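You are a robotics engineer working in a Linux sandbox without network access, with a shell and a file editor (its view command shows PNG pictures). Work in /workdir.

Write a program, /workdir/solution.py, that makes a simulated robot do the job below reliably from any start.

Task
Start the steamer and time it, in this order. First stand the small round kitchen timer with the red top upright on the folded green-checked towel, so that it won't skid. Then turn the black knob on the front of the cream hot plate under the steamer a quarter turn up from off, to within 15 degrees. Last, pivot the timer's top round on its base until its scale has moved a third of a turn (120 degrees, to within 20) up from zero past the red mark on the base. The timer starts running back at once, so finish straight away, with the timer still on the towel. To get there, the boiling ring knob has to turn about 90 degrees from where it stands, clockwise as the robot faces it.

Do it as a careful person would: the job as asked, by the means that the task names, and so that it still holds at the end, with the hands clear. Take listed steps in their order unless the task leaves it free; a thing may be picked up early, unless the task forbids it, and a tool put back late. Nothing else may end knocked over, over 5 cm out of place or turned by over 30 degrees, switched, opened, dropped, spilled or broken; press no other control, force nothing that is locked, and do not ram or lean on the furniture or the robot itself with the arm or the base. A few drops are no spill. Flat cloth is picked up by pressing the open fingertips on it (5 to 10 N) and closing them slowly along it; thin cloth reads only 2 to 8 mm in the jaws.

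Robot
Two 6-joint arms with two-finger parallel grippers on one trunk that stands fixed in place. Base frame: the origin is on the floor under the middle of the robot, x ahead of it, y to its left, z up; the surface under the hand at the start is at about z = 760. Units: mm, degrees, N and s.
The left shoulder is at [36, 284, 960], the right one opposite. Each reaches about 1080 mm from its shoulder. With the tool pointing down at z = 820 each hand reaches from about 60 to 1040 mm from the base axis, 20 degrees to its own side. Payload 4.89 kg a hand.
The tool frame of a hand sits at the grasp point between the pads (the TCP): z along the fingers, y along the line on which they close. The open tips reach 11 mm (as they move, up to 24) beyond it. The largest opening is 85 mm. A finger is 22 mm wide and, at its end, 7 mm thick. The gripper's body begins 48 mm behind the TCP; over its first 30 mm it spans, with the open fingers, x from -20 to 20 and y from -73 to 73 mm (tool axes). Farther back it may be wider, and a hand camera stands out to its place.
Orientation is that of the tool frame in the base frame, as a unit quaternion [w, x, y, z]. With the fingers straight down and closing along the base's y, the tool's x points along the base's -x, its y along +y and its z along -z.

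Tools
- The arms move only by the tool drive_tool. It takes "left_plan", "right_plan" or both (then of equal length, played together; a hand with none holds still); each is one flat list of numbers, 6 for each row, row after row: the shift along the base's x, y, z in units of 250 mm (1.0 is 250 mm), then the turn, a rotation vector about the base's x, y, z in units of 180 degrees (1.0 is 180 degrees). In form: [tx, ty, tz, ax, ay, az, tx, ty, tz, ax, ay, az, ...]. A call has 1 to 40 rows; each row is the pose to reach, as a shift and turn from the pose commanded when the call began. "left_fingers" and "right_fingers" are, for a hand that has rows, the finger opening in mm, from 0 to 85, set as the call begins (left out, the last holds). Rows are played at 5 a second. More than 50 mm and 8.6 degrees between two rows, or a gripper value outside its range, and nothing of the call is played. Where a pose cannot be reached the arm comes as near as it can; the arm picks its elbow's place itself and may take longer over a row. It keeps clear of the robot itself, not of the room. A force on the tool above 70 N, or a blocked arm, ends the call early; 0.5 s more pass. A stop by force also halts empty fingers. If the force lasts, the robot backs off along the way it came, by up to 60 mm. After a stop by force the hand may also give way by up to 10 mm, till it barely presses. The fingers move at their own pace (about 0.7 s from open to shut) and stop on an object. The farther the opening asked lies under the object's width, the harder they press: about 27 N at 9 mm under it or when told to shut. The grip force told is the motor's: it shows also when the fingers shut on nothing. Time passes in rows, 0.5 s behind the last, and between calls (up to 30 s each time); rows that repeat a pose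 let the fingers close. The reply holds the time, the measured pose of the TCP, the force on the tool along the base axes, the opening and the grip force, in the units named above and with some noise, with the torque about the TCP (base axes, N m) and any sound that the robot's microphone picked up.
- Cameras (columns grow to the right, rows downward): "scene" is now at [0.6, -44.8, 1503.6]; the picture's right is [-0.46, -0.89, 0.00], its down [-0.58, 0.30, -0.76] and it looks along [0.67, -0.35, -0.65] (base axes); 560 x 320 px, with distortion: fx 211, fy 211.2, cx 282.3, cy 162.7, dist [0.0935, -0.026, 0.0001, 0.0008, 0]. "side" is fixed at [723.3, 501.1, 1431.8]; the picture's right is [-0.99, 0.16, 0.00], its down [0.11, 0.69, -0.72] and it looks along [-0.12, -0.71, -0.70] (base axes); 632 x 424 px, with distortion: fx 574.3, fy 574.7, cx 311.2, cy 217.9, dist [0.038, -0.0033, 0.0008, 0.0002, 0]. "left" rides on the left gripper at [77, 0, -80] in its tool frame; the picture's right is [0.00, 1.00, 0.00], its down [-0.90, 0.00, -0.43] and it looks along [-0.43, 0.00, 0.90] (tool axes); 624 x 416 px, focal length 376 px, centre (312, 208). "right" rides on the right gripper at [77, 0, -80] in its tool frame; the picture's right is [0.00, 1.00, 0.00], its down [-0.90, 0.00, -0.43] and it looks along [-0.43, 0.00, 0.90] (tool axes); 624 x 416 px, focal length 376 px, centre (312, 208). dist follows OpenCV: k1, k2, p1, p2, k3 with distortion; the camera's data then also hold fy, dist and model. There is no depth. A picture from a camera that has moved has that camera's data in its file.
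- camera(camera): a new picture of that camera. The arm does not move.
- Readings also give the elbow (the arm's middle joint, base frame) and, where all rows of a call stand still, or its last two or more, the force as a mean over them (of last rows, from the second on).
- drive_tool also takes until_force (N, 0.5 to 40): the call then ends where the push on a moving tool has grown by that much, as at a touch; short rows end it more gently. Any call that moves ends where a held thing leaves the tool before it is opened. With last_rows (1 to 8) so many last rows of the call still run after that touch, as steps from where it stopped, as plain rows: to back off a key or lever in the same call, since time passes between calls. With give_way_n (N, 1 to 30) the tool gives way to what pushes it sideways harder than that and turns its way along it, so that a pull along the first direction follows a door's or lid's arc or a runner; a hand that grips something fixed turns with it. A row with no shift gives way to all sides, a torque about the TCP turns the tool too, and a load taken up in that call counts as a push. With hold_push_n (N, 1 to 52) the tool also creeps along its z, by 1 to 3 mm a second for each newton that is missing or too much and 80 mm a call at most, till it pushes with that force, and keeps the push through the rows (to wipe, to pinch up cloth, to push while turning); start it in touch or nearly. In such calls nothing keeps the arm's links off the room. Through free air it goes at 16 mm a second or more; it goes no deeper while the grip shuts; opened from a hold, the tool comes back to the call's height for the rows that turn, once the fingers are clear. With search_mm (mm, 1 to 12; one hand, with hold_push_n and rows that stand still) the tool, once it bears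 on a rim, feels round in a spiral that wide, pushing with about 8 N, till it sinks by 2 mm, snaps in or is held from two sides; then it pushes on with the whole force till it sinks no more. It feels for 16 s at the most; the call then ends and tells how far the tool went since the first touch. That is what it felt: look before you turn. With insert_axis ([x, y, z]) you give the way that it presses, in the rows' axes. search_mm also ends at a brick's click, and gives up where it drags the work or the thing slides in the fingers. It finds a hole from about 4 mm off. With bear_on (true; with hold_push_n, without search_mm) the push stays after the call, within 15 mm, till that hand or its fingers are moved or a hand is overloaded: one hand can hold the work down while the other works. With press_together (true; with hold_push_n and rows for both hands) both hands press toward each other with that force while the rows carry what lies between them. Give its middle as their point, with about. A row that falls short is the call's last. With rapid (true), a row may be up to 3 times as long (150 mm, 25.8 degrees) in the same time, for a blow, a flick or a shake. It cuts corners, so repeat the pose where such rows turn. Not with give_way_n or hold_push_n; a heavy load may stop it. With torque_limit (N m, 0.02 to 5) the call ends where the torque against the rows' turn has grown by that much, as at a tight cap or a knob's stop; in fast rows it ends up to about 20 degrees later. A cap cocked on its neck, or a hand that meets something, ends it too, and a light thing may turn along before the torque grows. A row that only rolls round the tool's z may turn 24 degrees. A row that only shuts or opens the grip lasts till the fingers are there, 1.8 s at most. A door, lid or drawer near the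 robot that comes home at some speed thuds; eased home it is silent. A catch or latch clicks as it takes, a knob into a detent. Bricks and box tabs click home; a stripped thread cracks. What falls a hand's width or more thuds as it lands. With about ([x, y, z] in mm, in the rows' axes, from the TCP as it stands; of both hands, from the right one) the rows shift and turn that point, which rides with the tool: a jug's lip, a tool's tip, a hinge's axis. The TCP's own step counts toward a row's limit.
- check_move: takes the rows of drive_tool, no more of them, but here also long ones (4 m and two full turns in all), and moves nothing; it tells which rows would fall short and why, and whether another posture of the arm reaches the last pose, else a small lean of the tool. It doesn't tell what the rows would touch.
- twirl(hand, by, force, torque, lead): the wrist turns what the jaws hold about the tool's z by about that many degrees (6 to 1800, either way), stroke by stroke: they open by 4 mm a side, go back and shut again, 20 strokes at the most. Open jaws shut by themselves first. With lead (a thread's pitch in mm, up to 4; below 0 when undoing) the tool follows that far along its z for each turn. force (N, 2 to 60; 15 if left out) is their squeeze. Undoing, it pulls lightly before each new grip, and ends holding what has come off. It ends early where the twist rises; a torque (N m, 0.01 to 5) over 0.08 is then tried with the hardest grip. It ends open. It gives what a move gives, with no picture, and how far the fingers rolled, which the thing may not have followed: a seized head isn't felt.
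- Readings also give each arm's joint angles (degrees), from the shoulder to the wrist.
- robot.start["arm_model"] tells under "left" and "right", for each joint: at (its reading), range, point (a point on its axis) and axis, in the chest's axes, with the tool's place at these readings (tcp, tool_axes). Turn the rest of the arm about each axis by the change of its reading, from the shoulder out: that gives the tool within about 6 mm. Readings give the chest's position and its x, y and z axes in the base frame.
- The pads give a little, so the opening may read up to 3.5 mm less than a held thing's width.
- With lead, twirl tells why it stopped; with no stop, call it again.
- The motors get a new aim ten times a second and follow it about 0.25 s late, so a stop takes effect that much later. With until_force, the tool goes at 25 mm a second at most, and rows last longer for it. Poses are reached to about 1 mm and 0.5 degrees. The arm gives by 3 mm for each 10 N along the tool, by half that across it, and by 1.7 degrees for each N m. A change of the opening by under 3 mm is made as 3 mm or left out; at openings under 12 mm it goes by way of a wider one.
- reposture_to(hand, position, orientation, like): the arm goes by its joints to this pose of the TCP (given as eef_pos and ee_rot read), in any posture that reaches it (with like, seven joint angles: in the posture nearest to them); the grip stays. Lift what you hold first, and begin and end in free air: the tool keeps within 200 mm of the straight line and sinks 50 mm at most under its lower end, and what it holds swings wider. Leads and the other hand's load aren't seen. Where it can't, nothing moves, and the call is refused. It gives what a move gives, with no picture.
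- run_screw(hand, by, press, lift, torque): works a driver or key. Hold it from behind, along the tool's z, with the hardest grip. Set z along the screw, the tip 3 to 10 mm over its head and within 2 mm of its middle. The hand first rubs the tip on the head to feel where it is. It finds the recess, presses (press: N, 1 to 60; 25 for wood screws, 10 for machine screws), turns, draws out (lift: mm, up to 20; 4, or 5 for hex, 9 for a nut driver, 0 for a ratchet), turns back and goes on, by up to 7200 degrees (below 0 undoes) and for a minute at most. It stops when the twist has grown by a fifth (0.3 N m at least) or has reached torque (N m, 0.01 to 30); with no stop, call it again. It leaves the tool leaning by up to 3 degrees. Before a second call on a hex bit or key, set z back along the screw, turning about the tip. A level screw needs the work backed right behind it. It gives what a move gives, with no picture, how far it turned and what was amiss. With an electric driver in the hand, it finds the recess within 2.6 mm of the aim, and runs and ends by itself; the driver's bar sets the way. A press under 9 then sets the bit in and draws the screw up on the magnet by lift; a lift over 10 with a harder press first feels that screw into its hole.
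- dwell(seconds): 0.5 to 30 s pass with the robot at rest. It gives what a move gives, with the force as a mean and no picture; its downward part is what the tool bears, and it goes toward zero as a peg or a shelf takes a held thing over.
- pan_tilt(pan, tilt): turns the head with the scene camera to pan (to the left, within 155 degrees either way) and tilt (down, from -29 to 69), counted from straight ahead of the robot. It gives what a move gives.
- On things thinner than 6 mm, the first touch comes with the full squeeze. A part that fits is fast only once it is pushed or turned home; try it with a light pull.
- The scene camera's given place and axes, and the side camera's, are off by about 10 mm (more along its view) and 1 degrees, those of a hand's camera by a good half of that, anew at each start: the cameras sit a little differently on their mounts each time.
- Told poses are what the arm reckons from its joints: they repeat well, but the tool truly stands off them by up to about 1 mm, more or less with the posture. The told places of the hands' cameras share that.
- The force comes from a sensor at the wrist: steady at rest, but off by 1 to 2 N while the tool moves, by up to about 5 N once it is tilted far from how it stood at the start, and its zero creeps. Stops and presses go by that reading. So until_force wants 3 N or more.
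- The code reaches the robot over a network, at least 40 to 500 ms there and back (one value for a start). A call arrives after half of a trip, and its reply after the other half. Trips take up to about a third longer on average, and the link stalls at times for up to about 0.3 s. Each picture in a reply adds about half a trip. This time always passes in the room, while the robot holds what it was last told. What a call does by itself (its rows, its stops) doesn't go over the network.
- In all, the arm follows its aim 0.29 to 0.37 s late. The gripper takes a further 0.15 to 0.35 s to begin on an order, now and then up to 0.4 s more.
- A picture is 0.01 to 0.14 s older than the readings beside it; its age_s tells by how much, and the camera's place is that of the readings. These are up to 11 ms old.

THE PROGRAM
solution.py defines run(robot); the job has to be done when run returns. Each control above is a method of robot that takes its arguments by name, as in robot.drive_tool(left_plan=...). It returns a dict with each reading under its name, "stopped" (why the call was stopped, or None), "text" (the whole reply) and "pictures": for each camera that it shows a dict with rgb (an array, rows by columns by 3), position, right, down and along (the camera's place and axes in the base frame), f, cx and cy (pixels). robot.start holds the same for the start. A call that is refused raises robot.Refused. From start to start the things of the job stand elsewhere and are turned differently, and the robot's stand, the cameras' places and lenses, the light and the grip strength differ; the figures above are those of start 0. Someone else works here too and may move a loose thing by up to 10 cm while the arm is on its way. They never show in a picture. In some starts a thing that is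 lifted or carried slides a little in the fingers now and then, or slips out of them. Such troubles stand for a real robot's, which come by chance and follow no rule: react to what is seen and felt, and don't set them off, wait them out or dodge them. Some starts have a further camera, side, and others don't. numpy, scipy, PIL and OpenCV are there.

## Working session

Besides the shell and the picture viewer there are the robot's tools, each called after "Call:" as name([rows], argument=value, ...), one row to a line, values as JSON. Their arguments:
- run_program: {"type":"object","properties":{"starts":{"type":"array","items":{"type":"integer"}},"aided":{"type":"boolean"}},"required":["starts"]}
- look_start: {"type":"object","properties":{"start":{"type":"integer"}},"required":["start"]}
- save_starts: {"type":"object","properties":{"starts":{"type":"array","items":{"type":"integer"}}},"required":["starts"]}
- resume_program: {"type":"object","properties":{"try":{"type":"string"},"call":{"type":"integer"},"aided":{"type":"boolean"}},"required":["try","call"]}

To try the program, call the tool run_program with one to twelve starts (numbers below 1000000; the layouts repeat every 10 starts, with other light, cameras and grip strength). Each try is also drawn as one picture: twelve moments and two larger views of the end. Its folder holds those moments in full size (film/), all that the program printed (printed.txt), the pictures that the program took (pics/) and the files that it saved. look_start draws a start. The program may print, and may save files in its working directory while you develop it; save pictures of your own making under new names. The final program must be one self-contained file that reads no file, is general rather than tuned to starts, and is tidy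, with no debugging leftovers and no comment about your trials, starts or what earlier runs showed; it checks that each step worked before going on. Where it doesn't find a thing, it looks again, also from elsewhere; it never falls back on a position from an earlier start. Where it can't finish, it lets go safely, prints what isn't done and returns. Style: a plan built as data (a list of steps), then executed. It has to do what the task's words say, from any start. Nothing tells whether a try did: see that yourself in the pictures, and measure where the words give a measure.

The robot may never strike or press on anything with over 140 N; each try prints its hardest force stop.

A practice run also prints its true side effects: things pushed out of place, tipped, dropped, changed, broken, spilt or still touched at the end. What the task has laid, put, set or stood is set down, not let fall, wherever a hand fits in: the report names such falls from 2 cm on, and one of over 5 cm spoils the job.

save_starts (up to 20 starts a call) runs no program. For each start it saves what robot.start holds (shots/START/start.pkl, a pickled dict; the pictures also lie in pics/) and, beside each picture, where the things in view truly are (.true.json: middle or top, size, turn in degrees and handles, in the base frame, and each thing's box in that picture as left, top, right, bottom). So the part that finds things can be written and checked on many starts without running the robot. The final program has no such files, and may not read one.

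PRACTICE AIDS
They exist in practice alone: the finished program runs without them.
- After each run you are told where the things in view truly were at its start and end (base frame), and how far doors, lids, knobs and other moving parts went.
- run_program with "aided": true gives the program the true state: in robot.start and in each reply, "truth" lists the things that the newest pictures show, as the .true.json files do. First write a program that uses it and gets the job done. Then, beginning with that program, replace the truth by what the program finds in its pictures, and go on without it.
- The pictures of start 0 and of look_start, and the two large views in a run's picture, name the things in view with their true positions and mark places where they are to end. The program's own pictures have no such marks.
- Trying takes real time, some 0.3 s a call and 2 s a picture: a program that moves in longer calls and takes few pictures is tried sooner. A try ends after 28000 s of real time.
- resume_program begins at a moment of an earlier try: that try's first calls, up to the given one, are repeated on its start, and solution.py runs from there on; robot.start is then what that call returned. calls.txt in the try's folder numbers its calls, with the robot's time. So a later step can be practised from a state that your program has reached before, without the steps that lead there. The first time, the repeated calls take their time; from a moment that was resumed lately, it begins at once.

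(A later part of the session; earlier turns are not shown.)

```bash
cd /workdir && ls && wc -l main.py && cat main.py | head -520
```

```text
ba.pkl
dev
lst.py
m.png
m2.png
m_hand.png
m_scene.png
m_side.png
main.py
mont.py
pics
pm.py
runs
shots
solution.py
start0
t.py
1105 main.py
"""Stand the kitchen timer on the towel, switch the hot plate on, then wind the timer.

Lengths are in mm, angles in degrees and places in the base frame, unless said otherwise.
"""
from collections import namedtuple
from itertools import product

import cv2
import numpy as np
from scipy.ndimage import minimum_filter1d
from scipy.optimize import least_squares
from scipy.spatial.transform import Rotation

X, Y, Z = np.eye(3)
TABLE = 760.0

# What the task asks for.
KNOB_GOAL = 90.0
DIAL_GOAL = 120.0
RUN_BACK = 1.0              # degrees a second by which a wound timer unwinds
LEAVING_TIME = 7.0          # seconds from letting go of the wound timer to the end

# The timer, with heights above its foot.
TIMER_RADIUS, TIMER_HEIGHT = 31.0, 63.0
DOME_RINGS = ((30.5, 50.4), (28.2, 57.0), (26.0, 58.7), (19.0, 61.9))   # radius, height
MARK_HEIGHTS, NUMERAL_HEIGHTS = (25.5, 31.5), (44.5, 48.5)
NUMERAL_SPACING = 60.0
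CARRY_GRIP = 38.0           # TCP height at which the pads hold both base and top
DIAL_GRIP = 59.0            # TCP height at which they hold the top alone
CARRY_LIFT = 35.0           # height of its foot above the table while it is carried
CARRY_LEG = 35.0            # distance between two looks at it then

# The folded towel.
TOWEL_SIDE, TOWEL_THICKNESS, TOWEL_FACE = 160.0, 17.0, 9.0

# The hot plate, in a frame at the knob's root: x into the panel, y to the left, z up.
KNOB_HEIGHT = 45.0
PANEL_HALF_WIDTH, PANEL_BOTTOM, PANEL_TOP = 150.0, -21.5, 28.5
BAR_FRONT, BAR_MIDDLE, BAR_THICKNESS = 24.0, 19.0, 9.0
POINTER_SPAN = (4.0, 14.0)
KNOB_OPENING = 30.0         # of the fingers, to go round the knob's bar
PLATE_HALF, POT_RADIUS, POT_BOTTOM = 181.0, 227.0, 53.0

# The arm and its hand; spheres are x, y, z and radius in the tool frame.
ARM_LENGTH, ARM_OFFSET, WRIST_LINK, TOOL_LENGTH = 817.0, 134.0, 100.0, 242.0
ROLL_LIMIT = 165.0
OPEN = 85.0
DOWN = np.diag([-1.0, 1.0, -1.0])
CAMERA_PLACE = np.array([77.0, 0.0, -80.0])
CAMERA_AXES = np.array([[0, -0.9021, -0.4316], [1, 0, 0], [0, -0.4316, 0.9021]])
HAND_SPHERES = np.array([(0, 0, -z, 38) for z in range(105, 270, 27)]
                        + [(-39, y, -z, 18) for y in (-11, 11) for z in (84, 106)]
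                        + [(0, 0, -68, 24), (84, 0, -90, 22), (55, 0, -108, 12)], float)


class Trouble(Exception):
    """Something kept a step from going as planned."""


# ---------------------------------------------------------------- geometry

class Pose(namedtuple("Pose", "position axes")):
    """A frame: its origin, and its axes as the columns of a matrix."""

    def to_world(self, points):
        return self.position + np.asarray(points, float) @ self.axes.T

    def to_local(self, points):
        return (np.asarray(points, float) - self.position) @ self.axes

    def shifted(self, shift):
        return Pose(self.position + shift, self.axes)

    def back(self, distance):
        return self.shifted(-distance * self.axes[:, 2])


def turn(axis, degrees):
    return Rotation.from_rotvec(np.asarray(axis) * np.radians(degrees)).as_matrix()


def compass(degrees):
    """Level unit vectors at these azimuths."""
    angle = np.radians(degrees)
    return np.stack([np.cos(angle), np.sin(angle), np.zeros_like(angle)], -1)


def azimuth(vector):
    return np.degrees(np.arctan2(vector[1], vector[0]))


def wrap(degrees, period=360.0):
    return (degrees + period / 2) % period - period / 2


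def unit(vector):
    return vector / np.linalg.norm(vector, axis=-1, keepdims=True)


def level_distance(a, b):
    return np.linalg.norm((a - b)[..., :2], axis=-1)


def at_height(point, height):
    return np.array([point[0], point[1], height])


def tool_down(yaw=0.0, tilt=0.0):
    """Fingers down, tilted forward about the line on which they close, then yawed."""
    return turn(Z, yaw) @ turn(Y, -tilt) @ DOWN


def tool_level(yaw, dip, bar_angle=0.0):
    """Fingers forward and dipped, camera on top, pads along a bar turned clockwise about x."""
    along = tool_down(yaw, 90 - dip)[:, 2]
    across = unit(np.cross(along, turn(X, bar_angle) @ Z))
    return np.column_stack([np.cross(across, along), across, along])


def between(start, poses, step, turn_step=8.0):
    """Poses that lead from start through the given ones, at most one step apart."""
    path = []
    for end in poses:
        shift = end.position - start.position
        spin = Rotation.from_matrix(end.axes @ start.axes.T).as_rotvec(degrees=True)
        count = int(max(np.linalg.norm(shift) / step, np.linalg.norm(spin) / turn_step)) + 1
        path += [Pose(start.position + shift * part, turn(spin, part) @ start.axes)
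                 for part in np.arange(1, count + 1) / count]
        start = end
    return path


def box_distance(points, middle, half):
    return np.linalg.norm(np.maximum(np.abs(points - middle) - half, 0), axis=-1)


def cylinder_distance(points, foot, radius, height):
    up = points[:, 2] - foot[2]
    return np.hypot(np.maximum(level_distance(points, foot) - radius, 0),
                    np.maximum(np.maximum(-up, up - height), 0))


def steamer_distance(points, plate):
    """Distance of points from the hot plate, the steamer on it and the steamer's handles."""
    local = plate.to_local(points) - PLATE_HALF * X
    return np.min([box_distance(local, 0, (PLATE_HALF, PLATE_HALF, 35)),
                   cylinder_distance(local, POT_BOTTOM * Z, POT_RADIUS, 480),
                   box_distance(local, 280 * Z, (60, 292, 105))], axis=0)


# ---------------------------------------------------------------- pictures

class View:
    """A picture, the pose of its camera and a mask of what the robot's fingers hide."""

    def __init__(self, picture, camera=None):
        self.camera = camera or Pose(np.array(picture["position"], float), np.column_stack(
            [picture["right"], picture["down"], picture["along"]]))
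        self.focal = np.array([picture["f"], picture.get("fy", picture["f"])], float)
        self.centre = np.array([picture["cx"], picture["cy"]], float)
        self.radial = np.array(picture.get("dist", (0, 0)), float)[:2]
        self.rgb = cv2.GaussianBlur(np.asarray(picture["rgb"], np.float32), (0, 0), 0.7)
        self.bright = self.rgb.max(axis=2)
        self.hidden = np.zeros(self.bright.shape, np.uint8)

    def stretch(self, flat):
        square = np.minimum((flat ** 2).sum(-1, keepdims=True), 3.5)
        return 1 + self.radial[0] * square + self.radial[1] * square ** 2

    def pixels(self, local):
        flat = local[..., :2] / np.maximum(local[..., 2:], 1e-3)
        return flat * self.stretch(flat) * self.focal + self.centre

    def project(self, points):
        return self.pixels(self.camera.to_local(points))

    def hit(self, pixels, height):
        """Where the rays through these pixels meet a level plane."""
        flat = bent = (np.asarray(pixels, float) - self.centre) / self.focal
        for _ in range(5):
            flat = bent / self.stretch(flat)
        rays = np.concatenate([flat, np.ones_like(flat[..., :1])], -1) @ self.camera.axes.T
        length = (self.camera.position[2] - height) / np.maximum(-rays[..., 2:], 1e-3)
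        return self.camera.position + rays * length

    def sample(self, image, points):
        """Values of image at a grid of points; nan where they are out of sight."""
        pixels = self.project(points)
        values = pick(np.where(self.hidden, np.nan, image), pixels)
        inside = (pixels >= 0) & (pixels <= np.array(image.shape[::-1]) - 1)
        return np.where(inside.all(-1), values, np.nan)

    def hide(self, points):
        """Mask the convex body with these corners."""
        pixels = np.clip(self.project(points), -5000, 5000).astype(np.int32)
        cv2.fillConvexPoly(self.hidden, cv2.convexHull(pixels), 1)

    def tints(self):
        """How much greener, and how much bluer, than the bare table each pixel is."""
        red, green, blue = np.log(self.rgb + 10).transpose(2, 0, 1)
        greenness, blueness = green - (red + blue) / 2, blue - red
        plain = (self.bright > np.percentile(self.bright, 40)) & (np.abs(blueness) < 0.35)
        smooth = cv2.blur(greenness, (5, 5))
        return greenness - np.percentile(smooth[plain], 25), blueness - np.median(blueness[plain])


def pick(image, pixels):
    pixels = np.clip(pixels, -1e4, 1e4).astype(np.float32)
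    return cv2.remap(image.astype(np.float32), pixels[..., 0], pixels[..., 1],
                     cv2.INTER_LINEAR, borderMode=cv2.BORDER_REPLICATE)


def edge_points(edges):
    """Points, directions and bright sides along edges given as (from, to, bright side, count)."""
    rows = [(point, np.subtract(b, a), bright)
            for a, b, bright, count in edges for point in np.linspace(a, b, count)]
    return np.array(rows, float).transpose(1, 0, 2)


def edge_normals(project, edges, values):
    points, directions, bright = edges
    pixels = project(points, values)
    normals = unit((project(points + 0.01 * directions, values) - pixels)[:, ::-1] * [1, -1])
    side = ((project(points + 0.1 * bright, values) - pixels) * normals).sum(1)
    return normals * np.sign(side)[:, None]


def fit_edges(image, project, edges, values, prior, spread, reaches):
    """Adjust values till project(points, values) lies on the image's dark-to-bright steps.

    Returns them, and for each point 1 if it then lies on such a step, 0 if not, nan if out of view.
    """
    points, normals = edges[0], edge_normals(project, edges, values)
    for reach in reaches:
        offsets = np.arange(-reach - 0.5, reach + 0.6, 0.25)
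        pixels = project(points, values)
        profiles = pick(image, pixels[:, None] + normals[:, None] * offsets[:, None])
        slopes = profiles[:, 4:] - profiles[:, :-4]
        peaks = offsets[2:-2][slopes.argmax(1)]
        weights = np.maximum(slopes - 0.6 * slopes.max(1, keepdims=True), 1e-9)
        weights *= np.abs(offsets[2:-2] - peaks[:, None]) <= 2
        steps = pixels + normals * (weights @ offsets[2:-2] / weights.sum(1))[:, None]
        inside = ((pixels > reach) & (pixels < np.array(image.shape[::-1]) - reach - 1)).all(1)
        clear = inside & (slopes.max(1) > 2.5)

        def misses(trial):
            return ((project(points, trial) - steps) * normals).sum(1)

        values = least_squares(lambda trial: np.r_[2 * misses(trial)[clear], (trial - prior) / spread],
                               values, loss="soft_l1").x
    return values, np.where(inside, clear & (np.abs(misses(values)) < 1), np.nan)


def mounted_camera(error):
    """A hand camera's pose in the tool frame, given its mounting error (shift, turn)."""
    return Pose(CAMERA_PLACE + error[:3], CAMERA_AXES @ turn(error[3:], 1))


def fit_camera_mount(view, brightest, opening):
    """Mounting error of a hand camera, from the outline of the open finger pads."""
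    inner = opening / 2 - 0.2
    outline = (((-7, inner, 10), (7, inner, 10), -Y, 10),
               ((-10.4, inner, 6), (-10.4, inner, -15), -Y, 14),
               ((10.5, inner + 1.7, 7.9), (10.5, inner + 5.7, 7.9), Z, 8),
               ((10.4, inner + 7.3, 5.2), (10.4, inner + 7.3, 2), Y, 4))
    edges = edge_points([(mirror * a, mirror * b, mirror * bright, count)
                         for mirror in np.array([(1, 1, 1), (1, -1, 1)])
                         for a, b, bright, count in outline])

    def project(points, error):
        return view.pixels(mounted_camera(error).to_local(points))

    span = np.arange(-22.0, 23.0)
    shifts = np.array(list(product(span[4:-4], span[4:-4], span[::2]))) @ CAMERA_AXES.T
    pixels = project(edges[0] - shifts[:, None], np.zeros(6))
    across = 4 * edge_normals(project, edges, np.zeros(6))
    level = np.log(cv2.GaussianBlur(brightest, (0, 0), 1.3) + 8)
    contrast = np.clip(pick(level, pixels + across) - pick(level, pixels - across), -0.3, 0.7)
    rough = np.r_[shifts[contrast.mean(1).argmax()], 0, 0, 0]
    return fit_edges(brightest, project, edges, rough, 0, np.repeat([6, 0.4], 3), (6, 3, 2.5))


GRID_STEP = 4.0
TABLE_GRID = np.stack(np.meshgrid(np.arange(250, 1300, GRID_STEP), np.arange(-700, 800, GRID_STEP),
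                                  [TABLE], indexing="ij"), -1)[:, :, 0]


def match_rectangle(votes, size, yaws, near=None):
    """Middle and yaw of the rectangle on the table grid with most votes inside and fewest round it."""
    reach = int(np.hypot(*size) / 2 / GRID_STEP) + 6
    cells = np.mgrid[-reach:reach + 1, -reach:reach + 1].transpose(1, 2, 0) * GRID_STEP
    pull = 0 if near is None else np.minimum(level_distance(TABLE_GRID, near), 150) * 0.15
    found = []
    for yaw in yaws:
        beyond = (np.abs(cells @ turn(Z, yaw)[:2, :2]) - np.array(size) / 2).max(-1)
        kernel = np.where(beyond <= 0, 1.0, -0.5 * (beyond <= 16))
        score = cv2.filter2D(np.nan_to_num(votes), -1, kernel, borderType=cv2.BORDER_CONSTANT) - pull
        found.append((score.max(), yaw, np.unravel_index(score.argmax(), score.shape)))
    _, yaw, cell = max(found)
    return Pose(TABLE_GRID[cell], turn(Z, yaw))


def find_towel(view, plate, near=None):
    """Middle of the green-checked towel on the table, or None."""
    greenness, blueness = view.tints()
    points = TABLE_GRID + TOWEL_FACE * Z
    green, blue = view.sample(np.where(greenness < -0.12, np.nan, greenness), points), view.sample(blueness, points)
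    behind, aside, _ = plate.to_local(points).transpose(2, 0, 1)
    barred = (blue > 0.15) | ((behind > 0) & (np.abs(aside) < 300))
    votes = np.where(barred, -1, np.clip((green - 0.03) / 0.015, -1, 1))
    square = match_rectangle(votes, (TOWEL_SIDE, TOWEL_SIDE), range(0, 90, 5), near)
    inside = np.abs(square.to_local(TABLE_GRID)).max(-1) < TOWEL_SIDE / 2 - 6
    seen = inside & np.isfinite(green)
    if seen.sum() < 0.25 * inside.sum() or votes[seen].mean() < 0.6:
        return None
    ground, checks = np.percentile((green + blue / 2)[seen], (10, 95))
    contrast = min(0.12 * view.focal[0] / view.camera.to_local(square.position)[2], 0.1)
    return square.position if ground < 0.06 and checks > max(ground, 0) + contrast else None


def find_plate(view):
    """Frame of the hot plate at the knob's root, from its dark green front panel, or None."""
    points = TABLE_GRID + (KNOB_HEIGHT + (PANEL_BOTTOM + PANEL_TOP) / 2) * Z
    green, blue, dark = (view.sample(cv2.blur(image, (3, 3)), points) for image in
                         (*view.tints(), view.bright / np.percentile(view.bright, 70)))
    votes = np.where((dark > 0.6) | (np.abs(blue) > 0.3), -1, np.clip((green - 0.04) / 0.03, -1, 1))
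    rough = match_rectangle(votes, (44, 2 * PANEL_HALF_WIDTH), range(-45, 46, 3))
    half, low, high = PANEL_HALF_WIDTH, PANEL_BOTTOM, PANEL_TOP
    outline = [edge for side in (-1, 1) for edge in (
        ((1, side * 30, high), (1, side * (half - 5), high), Z, 16),
        ((1, side * half, low + 5), (1, side * half, high - 5), side * Y, 16))]

    def frame(values):
        return Pose(values[:3], turn(Z, values[3]))

    guess = np.r_[rough.position + KNOB_HEIGHT * Z, azimuth(rough.axes[:, 0])]
    grain = view.focal[0] / max(view.camera.to_local(guess[:3])[2], 150)
    unlettered = cv2.morphologyEx(view.bright, cv2.MORPH_OPEN, np.ones((1, 2 * int(5 * grain) + 1), np.uint8))
    values, fits = fit_edges(unlettered, lambda local, trial: view.project(frame(trial).to_world(local)),
                             edge_points(outline), guess, guess, np.array([30, 30, 5, 10]),
                             (int(14 * grain), 5, 3, 2))
    shares = np.nan_to_num(fits).reshape(len(outline), -1).mean(1)
    sound = shares.min() > 0.6 and abs(values[2] - guess[2]) < 7
    return frame(values) if sound else None


def read_knob(view, plate):
    """Angle of the knob's white pointer, clockwise from off, and the plate's frame as moved
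    sideways to match it; the angle is None if the pointer isn't in its place."""
    inner, outer = POINTER_SPAN
    line = [(0, 0, r) for r in np.linspace(inner + 0.7, outer - 0.7, 8)]
    rest = [(0, y, r) for _, _, r in line for y in (-2.8, 2.8)] + [(0, 0, r) for r in range(-10, 3, 3)]
    angles = np.arange(-30, 190, 1.5)
    shifts = np.array(list(product([-BAR_FRONT], *[np.arange(-6, 6.1, 0.5)] * 2)))
    local = np.array([np.array(line + rest) @ turn(X, angle).T for angle in angles])
    points = plate.to_world(local[:, None] + shifts[:, None]).reshape(len(angles), -1, 3)
    values = view.sample(view.rgb.min(axis=2), points).reshape(len(angles), len(shifts), -1)
    white, black = values[..., :len(line)], values[..., len(line):]
    contrast = np.nan_to_num(white.mean(-1) - white.std(-1) - black.mean(-1) - black.std(-1))
    best = np.unravel_index(contrast.argmax(), contrast.shape)
    if contrast[best] < 0.4 * black[best].mean() + 8:
        return None, plate
    return angles[best[0]], plate.shifted(shifts[best[1], 1] * plate.axes[:, 1])


RING = compass(np.arange(0, 360, 7.5))
DOME = np.vstack([radius * RING + height * Z for radius, height in DOME_RINGS])


def timer_hull(foot, margin=4.0):
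    return foot + np.vstack([(TIMER_RADIUS + margin) * RING + height * Z for height in (0, TIMER_HEIGHT)])


def red_outlines(view):
    """For each red blob: its middle, how far it extends in each direction of RING, and which of
    these extents are its own rather than made by shadow, sheen, a finger or the picture's edge."""
    red, green, blue = cv2.resize(view.rgb + 8, None, fx=2, fy=2).transpose(2, 0, 1)
    mask = (red > 1.6 * np.maximum(green, blue)).astype(np.uint8)
    size = 2 * int(view.focal[0] / 90) + 1
    mask = cv2.morphologyEx(mask, cv2.MORPH_OPEN, cv2.getStructuringElement(cv2.MORPH_ELLIPSE, (size, size)))
    cut = cv2.dilate(view.hidden, np.ones((5, 5), np.uint8), borderType=cv2.BORDER_CONSTANT, borderValue=1)
    slope = np.hypot(*np.gradient(view.rgb[..., 0] - view.rgb[..., 1]))
    for contour in cv2.findContours(mask, cv2.RETR_EXTERNAL, cv2.CHAIN_APPROX_NONE)[0]:
        if cv2.contourArea(contour) > 60:
            pixels = contour[:, 0] / 2 - 0.25
            extents = pixels @ RING[:, :2].T
            column, row = (contour[:, 0] // 2).T
            sharp = slope[row, column] > 0.25 * np.percentile(slope[row, column], 90)
            clear = minimum_filter1d(sharp & (cut[row, column] == 0), size, mode="wrap")
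            yield pixels.mean(0), extents.max(0), clear[extents.argmax(0)]


def find_timer(view, plate, level=TABLE + TOWEL_THICKNESS / 2):
    """Foot of the upright timer, from the outline of its red top, or None."""
    found = []
    for middle, extents, clear in red_outlines(view):
        guess = at_height(view.hit(middle, level + 57), level)
        if clear.mean() < 0.14 or guess[0] > TABLE_GRID[-1, 0, 0]:
            continue
        grain = 0.8 + 0.006 * TIMER_RADIUS * view.focal[0] / view.camera.to_local(guess + 57 * Z)[2]

        def misses(values):
            """Values are the foot and the pixels by which blur has eaten into the outline."""
            model = (view.project(values[:3] + DOME) @ RING[:, :2].T).max(0)
            return (model - values[3] - extents)[clear] / grain

        def robust(values, softness):
            each = misses(values)
            return np.r_[each / (1 + (each / softness) ** 2) ** 0.35, (values[2] - level) / 12, 3 * values[3] - 1]

        values = np.r_[guess, 0.3]
        for softness in (20, 1):
            values = least_squares(robust, values, args=(softness,)).x
        foot, share = values[:3], np.mean(np.abs(misses(values)) < 1)
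        if (share > 0.75 and abs(foot[2] - level) < 28 and abs(values[3]) < 1.8
                and steamer_distance(timer_hull(foot, -15), plate).min() > 0):
            found.append((share * clear.mean(), tuple(foot)))
    return np.array(max(found)[1]) if found else None


def read_scale(view, foot):
    """Azimuths of the red mark on the timer's base (None if out of sight) and of a numeral."""
    facing = azimuth(view.camera.position - foot)
    angles = facing + np.arange(-48, 48.1, 0.5)

    def unrolled(image, heights):
        points = foot + TIMER_RADIUS * compass(angles) + np.linspace(*heights, 7)[:, None, None] * Z
        return view.sample(image, points)

    def smooth(values, degrees):
        return np.convolve(np.nan_to_num(values), unit(np.ones(2 * degrees + 1)) ** 2, "same")

    red = np.median(unrolled(np.log((view.rgb[..., 0] + 8) / (view.rgb[..., 1] + 8)), MARK_HEIGHTS), axis=0)
    red = smooth(red - np.median(np.nan_to_num(red)), 2)
    mark = angles[red.argmax()] if red.max() > 0.25 and 6 < red.argmax() < len(red) - 7 else None
    band = unrolled(view.bright, NUMERAL_HEIGHTS).mean(axis=0)
    paper = cv2.morphologyEx(np.nan_to_num(band)[None], cv2.MORPH_CLOSE, np.ones((1, 45), np.uint8))[0]
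    ink = np.nan_to_num(1 - band / np.maximum(paper, 1))
    darkest = angles[np.where(np.abs(angles - facing) <= 34, smooth(ink, 17), 0).argmax()]
    weights = ink * (np.abs(angles - darkest) < 13) + 1e-9
    return mark, np.average(angles, weights=weights)


def find_clutter(view):
    """Table points at which the picture shows the edge of something."""
    level = np.log(cv2.GaussianBlur(view.bright, (0, 0), 1.0) + 20)
    slope = np.hypot(*np.gradient(level))
    return TABLE_GRID[view.sample(cv2.dilate(slope, np.ones((3, 3), np.uint8)), TABLE_GRID) > 0.06]


# ---------------------------------------------------------------- the robot

class Hand:
    """One arm with its gripper and its camera."""

    def __init__(self, job, name):
        self.job, self.name = job, name
        self.side = 1 if name == "left" else -1
        self.base = np.add(job.state["chest position"], job.state["arm_model"][name]["point"][0])
        self.mount_error = np.zeros(6)

    def reading(self, what):
        return self.job.state[f"{self.name}_{what}"]

    @property
    def pose(self):
        return Pose(np.array(self.reading("eef_pos"), float),
                    Rotation.from_quat(np.roll(self.reading("ee_rot"), -1)).as_matrix())

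    @property
    def flipped(self):
        """Whether the wrist is turned over, so that it rides above fingers that point forward."""
        return self.reading("joint angles")[5] < 0

    @property
    def roll(self):
        """How far the wrist has turned a hand that points down, anticlockwise from above."""
        return self.side * self.reading("joint angles")[6]

    def holds(self, width, slack=7):
        return abs(self.reading("width") - width) < slack and self.reading("gripper_force") > 4

    def bearing(self, point):
        """Azimuth of the arm's plane when its wrist is over this point."""
        offset = np.arcsin(min(ARM_OFFSET / level_distance(point, self.base), 1))
        return azimuth(point - self.base) + self.side * np.degrees(offset)

    def spheres(self, pose, flipped, opening):
        """Middles and radii of spheres that cover hand and wrist, or None if out of reach."""
        wrist = pose.back(TOOL_LENGTH).position
        right = compass(self.bearing(wrist) - 90)
        link = unit(np.cross(right, pose.axes[:, 2])) * (1 if flipped else -1)
        joint, outward = wrist + WRIST_LINK * link, -self.side * right
        if not 220 < np.linalg.norm(joint + ARM_OFFSET * outward - self.base) < ARM_LENGTH - 12:
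            return None
        knuckles = [(0, side * (30 + opening * 0.3), -55, 20) for side in (-1, 1)]
        hand = np.vstack([HAND_SPHERES, knuckles])
        arm = [wrist + link * d for d in (60, 125)] + [joint + outward * d for d in (60, 110, 155)]
        return np.vstack([pose.to_world(hand[:, :3]), arm]), np.r_[hand[:, 3], [42] * len(arm)]

    def drive(self, poses, step=45.0, **options):
        """Move through the poses in straight lines; False if a guard ended the move early."""
        path = between(self.pose, poses, step)
        path.append(path[-1])
        for first in range(0, len(path), 40):
            start = self.pose
            rows = [np.r_[(pose.position - start.position) / 250,
                          Rotation.from_matrix(pose.axes @ start.axes.T).as_rotvec() / np.pi]
                    for pose in path[first:first + 40]]
            if self.play(rows, **options):
                return False
        return True

    def play(self, rows, **options):
        plan = {f"{self.name}_plan": np.ravel(rows).astype(float).tolist()}
        return self.job.call("drive_tool", **plan, **options)["stopped"]

    def move(self, *poses, step=45.0):
        """Move through free air."""
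        if not self.drive(poses, step) or np.linalg.norm(self.pose.position - poses[-1].position) > 8:
```

```bash
cd /workdir && sed -n 520,1105p main.py
```

```text
        if not self.drive(poses, step) or np.linalg.norm(self.pose.position - poses[-1].position) > 8:
            raise Trouble(f"the {self.name} hand was held up on its way")

    def spin(self, degrees, step=20.0, **options):
        """Roll a hand that points down, anticlockwise from above."""
        count = int(abs(degrees) / step) + 1
        parts = np.minimum(np.arange(1, count + 2), count) / count
        axis = -self.pose.axes[:, 2] if self.pose.axes[2, 2] > -0.999 else Z
        return not self.play([np.r_[0, 0, 0, axis * degrees * part / 180] for part in parts], **options)

    def fingers(self, opening):
        self.play([np.zeros(6)], **{f"{self.name}_fingers": opening})

    def let_go(self, opening=OPEN):
        for _ in range(3):
            if self.reading("width") > opening - 3:
                return
            self.fingers(opening)
        raise Trouble(f"the {self.name} fingers do not open")

    def peek(self):
        """A picture for measuring what is between the fingers, where they hide none of it."""
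        picture = self.job.call("camera", camera=self.name)["pictures"][self.name]
        told = View(picture).camera
        axes = told.axes @ CAMERA_AXES.T
        tool, mount = Pose(told.position - axes @ CAMERA_PLACE, axes), mounted_camera(self.mount_error)
        return View(picture, Pose(tool.to_world(mount.position), axes @ mount.axes))

    def mask_fingers(self, view):
        inner = self.reading("width") / 2 - 1
        tip = 25 - 13 * (inner / 42) ** 2
        for side in (-1, 1):
            pad = product((-12, 12), (side * inner, side * (inner + 15)), (tip, -40))
            knuckle = product((-20, 20), (side * inner, side * 75), (tip - 36, -55))
            view.hide(self.pose.to_world(list(pad)))
            view.hide(self.pose.to_world(list(knuckle)))
        return view

    def look(self):
        return self.mask_fingers(self.peek())

    def parking(self, flipped):
        if flipped:
            return Pose(np.array([600.0, self.side * 500, TABLE + 290]), tool_level(0, 20))
        return Pose(np.array([480.0, self.side * 500, TABLE + 290]), tool_down())

    def set_wrist(self, flipped):
        """At the parking place, turn the wrist over or back."""
        if flipped != self.flipped:
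            goal = self.parking(flipped)
            like = [-25, 0, 0, 110, 0, -90, 0] if flipped else [-25, -10, 0, 115, 105, 90, -25]
            quaternion = np.roll(Rotation.from_matrix(goal.axes).as_quat(), 1)
            self.job.call("reposture_to", hand=self.name, position=goal.position.tolist(),
                          orientation=quaternion.tolist(), like=like)
        if flipped != self.flipped:
            raise Trouble(f"the {self.name} wrist did not turn over")


class Job:
    """What is known of the things, and the actions and checks that the plan is made of."""

    def __init__(self, robot):
        self.robot, self.state = robot, dict(robot.start)
        self.left, self.right = self.hands = Hand(self, "left"), Hand(self, "right")
        self.worker = self.left
        self.plate = self.timer = self.towel = None
        self.clutter = np.empty((0, 3))
        self.knob_angle = None
        self.dial = None                # last reading: angle, azimuth of the mark, time

    def call(self, control, **arguments):
        reply = getattr(self.robot, control)(**arguments)
        self.state.update(reply)
        return reply

    # ---- getting about

    def room(self, hand, poses, flipped=False, opening=OPEN, distance=None):
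        """Least clearance of hand and wrist from table and steamer, or by another distance."""
        spheres = [hand.spheres(pose, flipped, opening) for pose in poses]
        if any(each is None for each in spheres):
            return -np.inf
        middles, radii = (np.concatenate(part) for part in zip(*spheres))
        return ((distance or self.furniture_distance)(middles) - radii).min()

    def furniture_distance(self, points):
        height = points[:, 2] - TABLE
        return height if self.plate is None else np.minimum(height, steamer_distance(points, self.plate))

    def route(self, hand, goal, low=False):
        """The shortest of a fan of routes to goal that keeps clear of things."""
        start = hand.pose
        halfway = between(start, [goal], 20)
        halfway = halfway[(len(halfway) - 1) // 2]
        aside = compass(azimuth(goal.position - start.position) + 90)
        routes = []
        for bend in (0, -50, 50, -100, 100, -170, 170):
            route = [halfway.shifted(bend * aside), goal]
            path = between(start, route, 25)
            room = self.room(hand, path, hand.flipped)
            points = np.array([pose.position for pose in path])
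            if self.plate is not None:
                room = min(room, steamer_distance(points, self.plate).min() - 40)
            under = level_distance(self.clutter[:, None], points).min(1) < 42 if low else []
            routes.append((abs(bend) + 10 * max(25 - room, 0) + 2 * np.sum(under), room, bend, route))
        _, room, _, route = min(routes)
        if room < 0:
            raise Trouble(f"the {hand.name} hand has no free way")
        return route

    def travel(self, hand, goal):
        hand.move(*self.route(hand, goal), step=40)

    def park(self, hand):
        goal = hand.parking(hand.flipped)
        if np.linalg.norm(hand.pose.position - goal.position) > 10:
            if hand.pose.position[2] < TABLE + 170:
                hand.move(hand.pose.back(60).shifted(60 * Z))
            if abs(hand.roll) > 100 and not hand.flipped:
                hand.spin(-hand.roll)
            self.travel(hand, goal)

    def engage(self, hand, flipped=False):
        """Get the other hand out of the way and this one's wrist into the wanted posture."""
        self.park(self.right if hand is self.left else self.left)
        if hand.flipped != flipped:
            self.park(hand)
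            hand.set_wrist(flipped)

    def back_off(self):
        """Set down what is held, let go and withdraw both hands."""
        for hand in self.hands:
            if hand.pose.position[2] > TABLE + 170:
                continue
            if hand.flipped:
                hand.let_go(KNOB_OPENING)
            elif hand.holds(2 * TIMER_RADIUS):
                if hand.reading("wrist_force")[2] < 2:
                    hand.drive([hand.pose.shifted(-70 * Z)], until_force=4)
                hand.let_go()
            hand.drive([hand.pose.back(50)], step=15)
        for hand in self.hands:
            if hand.pose.position[2] < TABLE + 170:
                hand.move(hand.pose.back(40).shifted(80 * Z))
            if abs(hand.roll) > 100 and not hand.flipped:
                hand.spin(-hand.roll)
            hand.let_go()

    # ---- choosing grips

    def grips(self, hand, point, tilt, backs):
        """(cost, pose) of each way to bring the TCP to point with this tilt, from so far back."""
        for yaw in range(-90, 91, 15):
            pose = Pose(point, tool_down(hand.bearing(point) + yaw, tilt))
            room = self.room(hand, [pose.back(distance) for distance in backs])
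            if room > 5:
                crossing = max(-hand.side * point[1] - 200, 0)
                yield abs(yaw) / 60 + tilt / 12 + max(35 - room, 0) / 4 + crossing / 15, pose

    def best_grip(self, point, backs, extra=lambda hand, tilt, pose: 0):
        """Engage the hand that gets to point best, and return its pose there and its tilt."""
        options = [(cost + 6 * (hand is not self.worker) + extra(hand, tilt, pose), hand, tilt, pose)
                   for hand in self.hands for tilt in (0, 15, 30, 45)
                   for cost, pose in self.grips(hand, point, tilt, backs)]
        options = [option for option in options if option[0] < np.inf]
        if not options:
            raise Trouble("neither hand can get there")
        _, self.worker, tilt, pose = min(options, key=lambda option: option[0])
        self.engage(self.worker)
        return pose, tilt

    def knob_grip(self, slant, bar_angle):
        axes = self.plate.axes @ tool_level(*slant, bar_angle)
        return Pose(self.plate.to_world(-BAR_MIDDLE * X), axes).back(20)

    def best_slant(self, timer):
        """Cost, clearance and (yaw, dip) of the best way to reach the knob past the timer."""
        def timer_distance(points):
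            return cylinder_distance(points, timer, TIMER_RADIUS, TIMER_HEIGHT - 3)

        options = []
        for slant in product((0, 10, -10, 20, -20), (18, 22, 26)):
            poses = [self.knob_grip(slant, angle).back(distance)
                     for angle, distance in product((0, 45, 90), (0, 25, 50))]
            fixed, loose = (self.room(self.right, poses, True, KNOB_OPENING, distance)
                            for distance in (None, timer_distance))
            cost = np.hypot(*slant) / 3 + 2 * max(10 - fixed, 0) + max(20 - loose, 0)
            options.append((cost + 100 * (min(fixed, loose) < 2), min(fixed, loose), slant))
        return min(options)

    def spot_on_towel(self):
        """The towel's middle, or a spot near it if the timer would bar the way to the knob."""
        middle = at_height(self.towel, TABLE + TOWEL_THICKNESS)
        if self.best_slant(middle)[0] < 20:
            return middle
        spots = [middle] + [middle + radius * way for radius in (18, 35) for way in RING[::6]]
        return min(spots, key=lambda spot: self.best_slant(spot)[0] + 0.2 * level_distance(spot, middle))

    # ---- looking

    def calibrate(self, hand):
        """Fit the camera's mounting to the fingers, seen against more and more backgrounds."""
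        pictures = self.robot.start["pictures"]
        brightest = View(pictures[hand.name]).bright if hand.name in pictures else 0
        home = hand.parking(False)
        self.engage(hand)
        for shift in ((0, 0, 0), (-40, -120, -40), (-90, -220, 0), (0, -300, -60)):
            self.travel(hand, home.shifted(np.array(shift) * (1, hand.side, 1)))
            view = hand.look()
            brightest = np.maximum(brightest, view.bright)
            hand.mount_error, fits = fit_camera_mount(view, brightest, hand.reading("width"))
            if np.nansum(fits) > max(0.85 * np.isfinite(fits).sum(), 0.5 * len(fits)):
                return
        raise Trouble(f"the {hand.name} camera does not show the fingers clearly")

    def leads(self, last, finder):
        """Places worth a close look: where a thing last was, where the head sees it, all over."""
        if last is not None:
            yield last
        for hand in self.hands:
            self.park(hand)
        for pan in (0, 25, -25):
            pictures = self.call("pan_tilt", pan=pan, tilt=44).get("pictures") or {}
            if "scene" not in pictures:
                pictures = self.call("camera", camera="scene")["pictures"]
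            spot = finder(View(pictures["scene"]))
            if spot is not None:
                yield spot
        for x, y in product((560, 760, 960), (100, 350, -150, -400)):
            yield np.array([x, y, TABLE])

    def search(self, name, last, finder):
        """Hover over lead after lead till the hand camera shows the thing near its middle."""
        for spot in self.leads(last, finder):
            for _ in range(3):
                try:
                    pose, _ = self.best_grip(at_height(spot, TABLE + CARRY_GRIP), [200])
                except Trouble:
                    break
                self.travel(self.worker, pose.back(200))
                view = self.worker.look()
                aimed, spot = spot, finder(view)
                if spot is None:
                    break
                if level_distance(spot, aimed) < 60:
                    return spot, view
        raise Trouble(f"the {name} is nowhere to be seen")

    def locate_towel(self):
        last, self.towel = self.towel, None
        self.towel, _ = self.search("towel", last, lambda view: find_towel(view, self.plate))

    def locate_timer(self):
        """Measure the timer from above, with the towel and the clutter round it."""
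        last, self.timer = self.timer, None
        self.timer, view = self.search("timer", last, lambda view: find_timer(view, self.plate))
        view.hide(timer_hull(self.timer))
        self.clutter = find_clutter(view)
        self.clutter = self.clutter[level_distance(self.clutter, self.towel) > 0.75 * TOWEL_SIDE]
        return view

    def timer_in_fingers(self, height):
        """The timer's foot if the hand camera shows it between the fingers, and the view."""
        view = self.worker.peek()
        expected = self.worker.pose.position - height * Z
        foot = find_timer(view, self.plate, expected[2])
        return (foot if foot is not None and level_distance(foot, expected) < 20 else None), view

    def straddle_timer(self, axes, height):
        """Bring the open fingers down round the timer, looking again just before and after."""
        hand = self.worker
        for _ in range(3):
            hover = Pose(self.timer + (CARRY_GRIP + 5) * Z, axes).back(80)
            hand.move(hover)
            foot = find_timer(hand.look(), self.plate, self.timer[2])
            if foot is None or level_distance(foot, self.timer) > 15:
                self.timer = self.timer if foot is None else foot
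                raise Trouble("the timer is no longer where it was")
            settled, self.timer = np.linalg.norm(foot - self.timer) < 4, foot
            if settled:
                break
        grip = Pose(self.timer + height * Z, axes)
        if not hand.drive([grip.back(110 - height), grip], step=20, until_force=5):
            raise Trouble("the fingers met something beside the timer")
        foot, view = self.timer_in_fingers(height)
        if foot is None or level_distance(foot, self.timer) > 6:
            raise Trouble("the timer is not between the fingers")
        return view

    # ---- step: look round

    def survey(self):
        for hand in self.hands:
            hand.let_go()
            self.calibrate(hand)
        self.engage(self.right, flipped=True)
        for y, yaw in ((-250, 0), (-200, 25), (-400, -10), (0, 10)):
            self.travel(self.right, Pose(np.array([600.0, y, TABLE + 250]), tool_level(yaw, 12)))
            self.plate = find_plate(self.right.look())
            if self.plate is not None:
                return

    def plate_is_found(self):
        return self.plate is not None

    # ---- step: the timer onto the towel

    def stand_timer(self):
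        self.locate_towel()
        self.locate_timer()
        goal = self.spot_on_towel() + CARRY_GRIP * Z
        landing = {(hand, tilt): min((cost for cost, _ in self.grips(hand, goal, tilt, (0, 90))), default=np.inf)
                   for hand in self.hands for tilt in (0, 15, 30, 45)}

        def extra(hand, tilt, pose):
            across = np.abs((self.clutter - self.timer) @ pose.axes[:, 1])
            along = np.abs((self.clutter - self.timer) @ np.cross(pose.axes[:, 1], Z))
            return landing[hand, tilt] + np.sum((across < 95) & (along < 20)) / 10

        grip, tilt = self.best_grip(self.timer + CARRY_GRIP * Z, (0, 90, 200), extra)
        hand = self.worker
        self.travel(hand, grip.back(130))
        self.straddle_timer(grip.axes, CARRY_GRIP)
        hand.fingers(0)
        if not hand.holds(2 * TIMER_RADIUS):
            raise Trouble("the fingers did not close on the timer")
        self.carry_to_towel(tilt)
        self.set_timer_down()

    def carry_to_towel(self, tilt):
        """Carry the timer over the towel's middle, and follow the towel if that has moved."""
        hand = self.worker
        self.carry(hand.pose)
        for _ in range(4):
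            goal = at_height(self.spot_on_towel() + hand.pose.position - self.timer, hand.pose.position[2])
            landings = list(self.grips(hand, goal, tilt, (-20, 0, 90)))
            if not landings:
                raise Trouble("the hand cannot get to the towel")
            route = self.route(hand, min(landings, key=lambda landing: landing[0])[1], low=True)
            for leg in between(hand.pose, route, CARRY_LEG):
                view = self.carry(leg)
            view.hide(timer_hull(self.timer))
            towel = find_towel(hand.mask_fingers(view), self.plate, self.towel)
            if towel is not None and level_distance(towel, self.towel) < 15:
                return
            self.towel = towel if towel is not None else self.towel_from_head()
        raise Trouble("the towel could not be found under the timer")

    def carry(self, pose):
        """Go one short leg with the timer just above towel height, making up for any sliding.

        A timer that hangs too crooked to be measured is taken to hang as low as it can.
        """
        hand = self.worker
        for _ in range(3):
            hang = hand.pose.position[2] - self.timer[2]
            goal = Pose(at_height(pose.position, TABLE + CARRY_LIFT + hang), pose.axes)
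            arrived = hand.drive([goal], step=20)
            self.timer = hand.pose.position - hang * Z
            foot, view = self.timer_in_fingers(hang)
            if not hand.holds(2 * TIMER_RADIUS, 3):
                raise Trouble("the timer slipped out of the fingers")
            if not arrived:
                raise Trouble("the timer met something on its way")
            self.timer = hand.pose.position - DIAL_GRIP * Z if foot is None else foot
            if self.timer[2] > TABLE + CARRY_LIFT - 6:
                return view
        raise Trouble("the timer keeps sliding in the fingers")

    def towel_from_head(self):
        towel = find_towel(View(self.call("camera", camera="scene")["pictures"]["scene"]), self.plate)
        if towel is None:
            raise Trouble("the towel is no longer where it was")
        return towel

    def set_timer_down(self):
        hand = self.worker
        drop = self.timer[2] - TABLE + 6
        hand.drive([hand.pose.shifted(-drop * Z)], until_force=4)
        if hand.holds(2 * TIMER_RADIUS):
            hand.let_go()
        hand.move(hand.pose.back(75), step=25)
        hand.let_go()

    def timer_is_on_towel(self):
        view = self.locate_timer()
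        towel = find_towel(view, self.plate, self.towel)
        if towel is None:
            return False
        self.towel = towel
        return (level_distance(self.timer, towel) < TOWEL_SIDE / 2 - TIMER_RADIUS - 4
                and abs(self.timer[2] - TABLE - TOWEL_THICKNESS) < 9)

    # ---- step: the knob

    def measure_plate(self):
        """Measure the hot plate afresh, from a place above and before its knob."""
        for offset in ((-150, 0, 105), (-200, -40, 130), (-240, 40, 170)):
            self.travel(self.right, Pose(self.plate.to_world(offset), self.plate.axes @ tool_level(0, 15)))
            plate = find_plate(self.right.look())
            if plate is not None:
                near, self.plate = level_distance(plate.position, self.plate.position) < 25, plate
                if near:
                    return
        raise Trouble("the hot plate's panel could not be measured")

    def turn_knob(self):
        hand = self.right
        self.engage(hand, flipped=True)
        self.measure_plate()
        _, room, slant = self.best_slant(self.timer)
        if room < 2:
            raise Trouble("there is no room to reach the knob")
        before = self.knob_grip(slant, 0).back(45)
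        hand.fingers(KNOB_OPENING)
        hand.move(before.shifted(60 * Z), before, step=25)
        for _ in range(4):
            self.knob_angle, self.plate = read_knob(hand.look(), self.plate)
            if self.knob_angle is None or self.knob_is_set():
                break
            self.twist_knob(slant, self.knob_angle)
            self.knob_angle = None
            hand.move(before, step=25)
        hand.move(before.shifted(90 * Z), step=30)
        hand.let_go()

    def twist_knob(self, slant, angle):
        """Take the knob by its bar, roll it from angle to the goal, let go and draw back."""
        hand = self.right
        grip = self.knob_grip(slant, angle)
        hand.move(grip.back(45), step=25)
        if not hand.drive([grip], step=10, until_force=5):
            if (grip.position - hand.pose.position) @ grip.axes[:, 2] > 5:
                raise Trouble("the fingers met something before the knob")
            hand.move(hand.pose.back(3))
        hand.fingers(BAR_THICKNESS - 1)
        if not hand.holds(BAR_THICKNESS + 3):
            raise Trouble("the fingers did not close on the knob")
        held = hand.pose.position
        hand.drive([Pose(held, self.knob_grip(slant, step).axes)
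                    for step in np.linspace(angle, KNOB_GOAL, 16)[1:]], torque_limit=1.5)
        hand.let_go(KNOB_OPENING)
        hand.move(hand.pose.back(45), step=15)

    def knob_is_set(self):
        return self.knob_angle is not None and abs(self.knob_angle - KNOB_GOAL) < 8

    # ---- step: the dial

    def wind_timer(self):
        self.park(self.right)
        if not self.timer_is_on_towel():
            self.stand_timer()
            if not self.timer_is_on_towel():
                raise Trouble("the timer is not on the towel")
        grip, _ = self.best_grip(self.timer + DIAL_GRIP * Z, (0, 90), lambda hand, tilt, pose: np.inf if tilt else 0)
        hand = self.worker
        self.travel(hand, grip.back(110))
        view = self.straddle_timer(grip.axes, DIAL_GRIP)
        rolls = self.free_rolls(hand)
        self.read_dial(view, rolls, twisted=False)
        for press in (8, 12, 16, 20):
            if abs(self.dial_need()) < 8:
                break
            self.twist_dial(rolls, press)
            self.read_dial(hand.peek(), rolls, twisted=True)
        hand.let_go()
        hand.move(hand.pose.back(130))

    def free_rolls(self, hand):
        """The least and the greatest roll to which the hand can spin where it is."""
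        limits = []
        for way in (-1, 1):
            roll = hand.roll
            while way * roll < ROLL_LIMIT and self.room(
                    hand, [Pose(hand.pose.position, turn(Z, roll + 5 * way - hand.roll) @ hand.pose.axes)]) > 10:
                roll += 5 * way
            limits.append(roll)
        return np.clip(limits, -ROLL_LIMIT, ROLL_LIMIT)

    def read_dial(self, view, rolls, twisted):
        """Read the scale at the red mark, spinning the open hand round till the mark shows.

        The numerals give the angle to within their spacing; how far the top has been turned,
        less how far the base has followed it, tells which numeral is which.
        """
        hand = self.worker
        tries = sorted(np.linspace(*rolls, 6), key=lambda roll: (roll > hand.roll, abs(roll - hand.roll)))
        if self.dial is not None:
            tries.insert(0, self.roll_facing(self.dial.mark, *rolls))
        for roll in [None] + tries:
            if roll is not None:
                hand.let_go()
                hand.spin(roll - hand.roll)
                view = hand.peek()
            foot = find_timer(view, self.plate, self.timer[2])
            if foot is None or level_distance(foot, hand.pose.position) > 7:
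                raise Trouble("the timer is not between the fingers")
            self.timer = at_height(foot, TABLE + TOWEL_THICKNESS)
            mark, numeral = read_scale(view, foot)
            if mark is not None:
                expected = self.dial_angle() + (wrap(mark - self.dial.mark) if twisted else 0)
                angle = expected + wrap(mark - numeral - expected, NUMERAL_SPACING)
                self.dial = Dial(angle, mark, self.state["t"])
                return
        raise Trouble("the red mark on the timer is not to be seen")

    def roll_facing(self, mark, low, high):
        """The roll between low and high that brings the camera nearest to this azimuth."""
        now = azimuth(self.worker.pose.axes[:, 0]) - self.worker.roll
        return min(np.linspace(low, high, 100), key=lambda roll: abs(wrap(now + roll - mark)))

    def twist_dial(self, rolls, press):
        """Turn the top towards the goal, pressing the base onto the towel; keep hold of it."""
        hand = self.worker
        low, high = rolls
        need = self.dial_need()
        if not (hand.holds(2 * TIMER_RADIUS) and low <= hand.roll - need <= high):
            hand.let_go()
            end = self.roll_facing(self.dial.mark, low - min(need, 0), high - max(need, 0))
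            hand.spin(np.clip(end + need, low, high) - hand.roll)
            hand.move(Pose(self.timer + DIAL_GRIP * Z, hand.pose.axes))
            hand.fingers(0)
            if not hand.holds(2 * TIMER_RADIUS):
                raise Trouble("the fingers did not close on the timer's top")
        angle, start = self.dial_angle(), hand.roll
        end = np.clip(start - self.dial_need(), low, high)
        hand.play(np.zeros((4, 6)), hold_push_n=press)
        hand.spin(end - start, step=8, hold_push_n=press)
        self.dial = Dial(angle + start - hand.roll, self.dial.mark, self.state["t"])

    def dial_angle(self):
        if self.dial is None:
            return 0.0
        return max(self.dial.angle - RUN_BACK * (self.state["t"] - self.dial.time), 0)

    def dial_need(self):
        """How far the top has yet to turn, allowing for its running back while the hand leaves."""
        return DIAL_GOAL + RUN_BACK * LEAVING_TIME - self.dial_angle()

    def timer_is_wound(self):
        view = self.worker.look()
        foot = find_timer(view, self.plate, self.timer[2])
        if foot is None:
            return False
        view.hide(timer_hull(foot))
        towel = find_towel(view, self.plate, self.towel)
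        on_towel = towel is not None and level_distance(foot, towel) < TOWEL_SIDE / 2 - TIMER_RADIUS + 5
        return on_towel and abs(self.dial_angle() - DIAL_GOAL) < 15


Dial = namedtuple("Dial", "angle mark time")
Step = namedtuple("Step", "aim action check tries")

PLAN = [
    Step("find the hot plate", Job.survey, Job.plate_is_found, 2),
    Step("stand the timer upright on the towel", Job.stand_timer, Job.timer_is_on_towel, 7),
    Step("turn the knob a quarter turn up from off", Job.turn_knob, Job.knob_is_set, 3),
    Step("wind the timer a third of a turn", Job.wind_timer, Job.timer_is_wound, 4),
]


def attempt(job, step):
    """Do a step and check it; after any trouble, let go and withdraw."""
    try:
        step.action(job)
        if step.check(job):
            return True
        reason = "the check failed"
    except (Trouble, job.robot.Refused) as trouble:
        reason = trouble
    print(f"Trying to {step.aim}: {reason}.")
    try:
        job.back_off()
    except (Trouble, job.robot.Refused) as trouble:
        print(f"Backing off: {trouble}.")
    return False


def run(robot):
    job = Job(robot)
    for number, step in enumerate(PLAN):
        if not any(attempt(job, step) for _ in range(step.tries)):
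            print("Not done: " + "; ".join(left.aim for left in PLAN[number:]) + ".")
            return
    print("The timer stands on the towel and runs, and the hot plate is on.")
```

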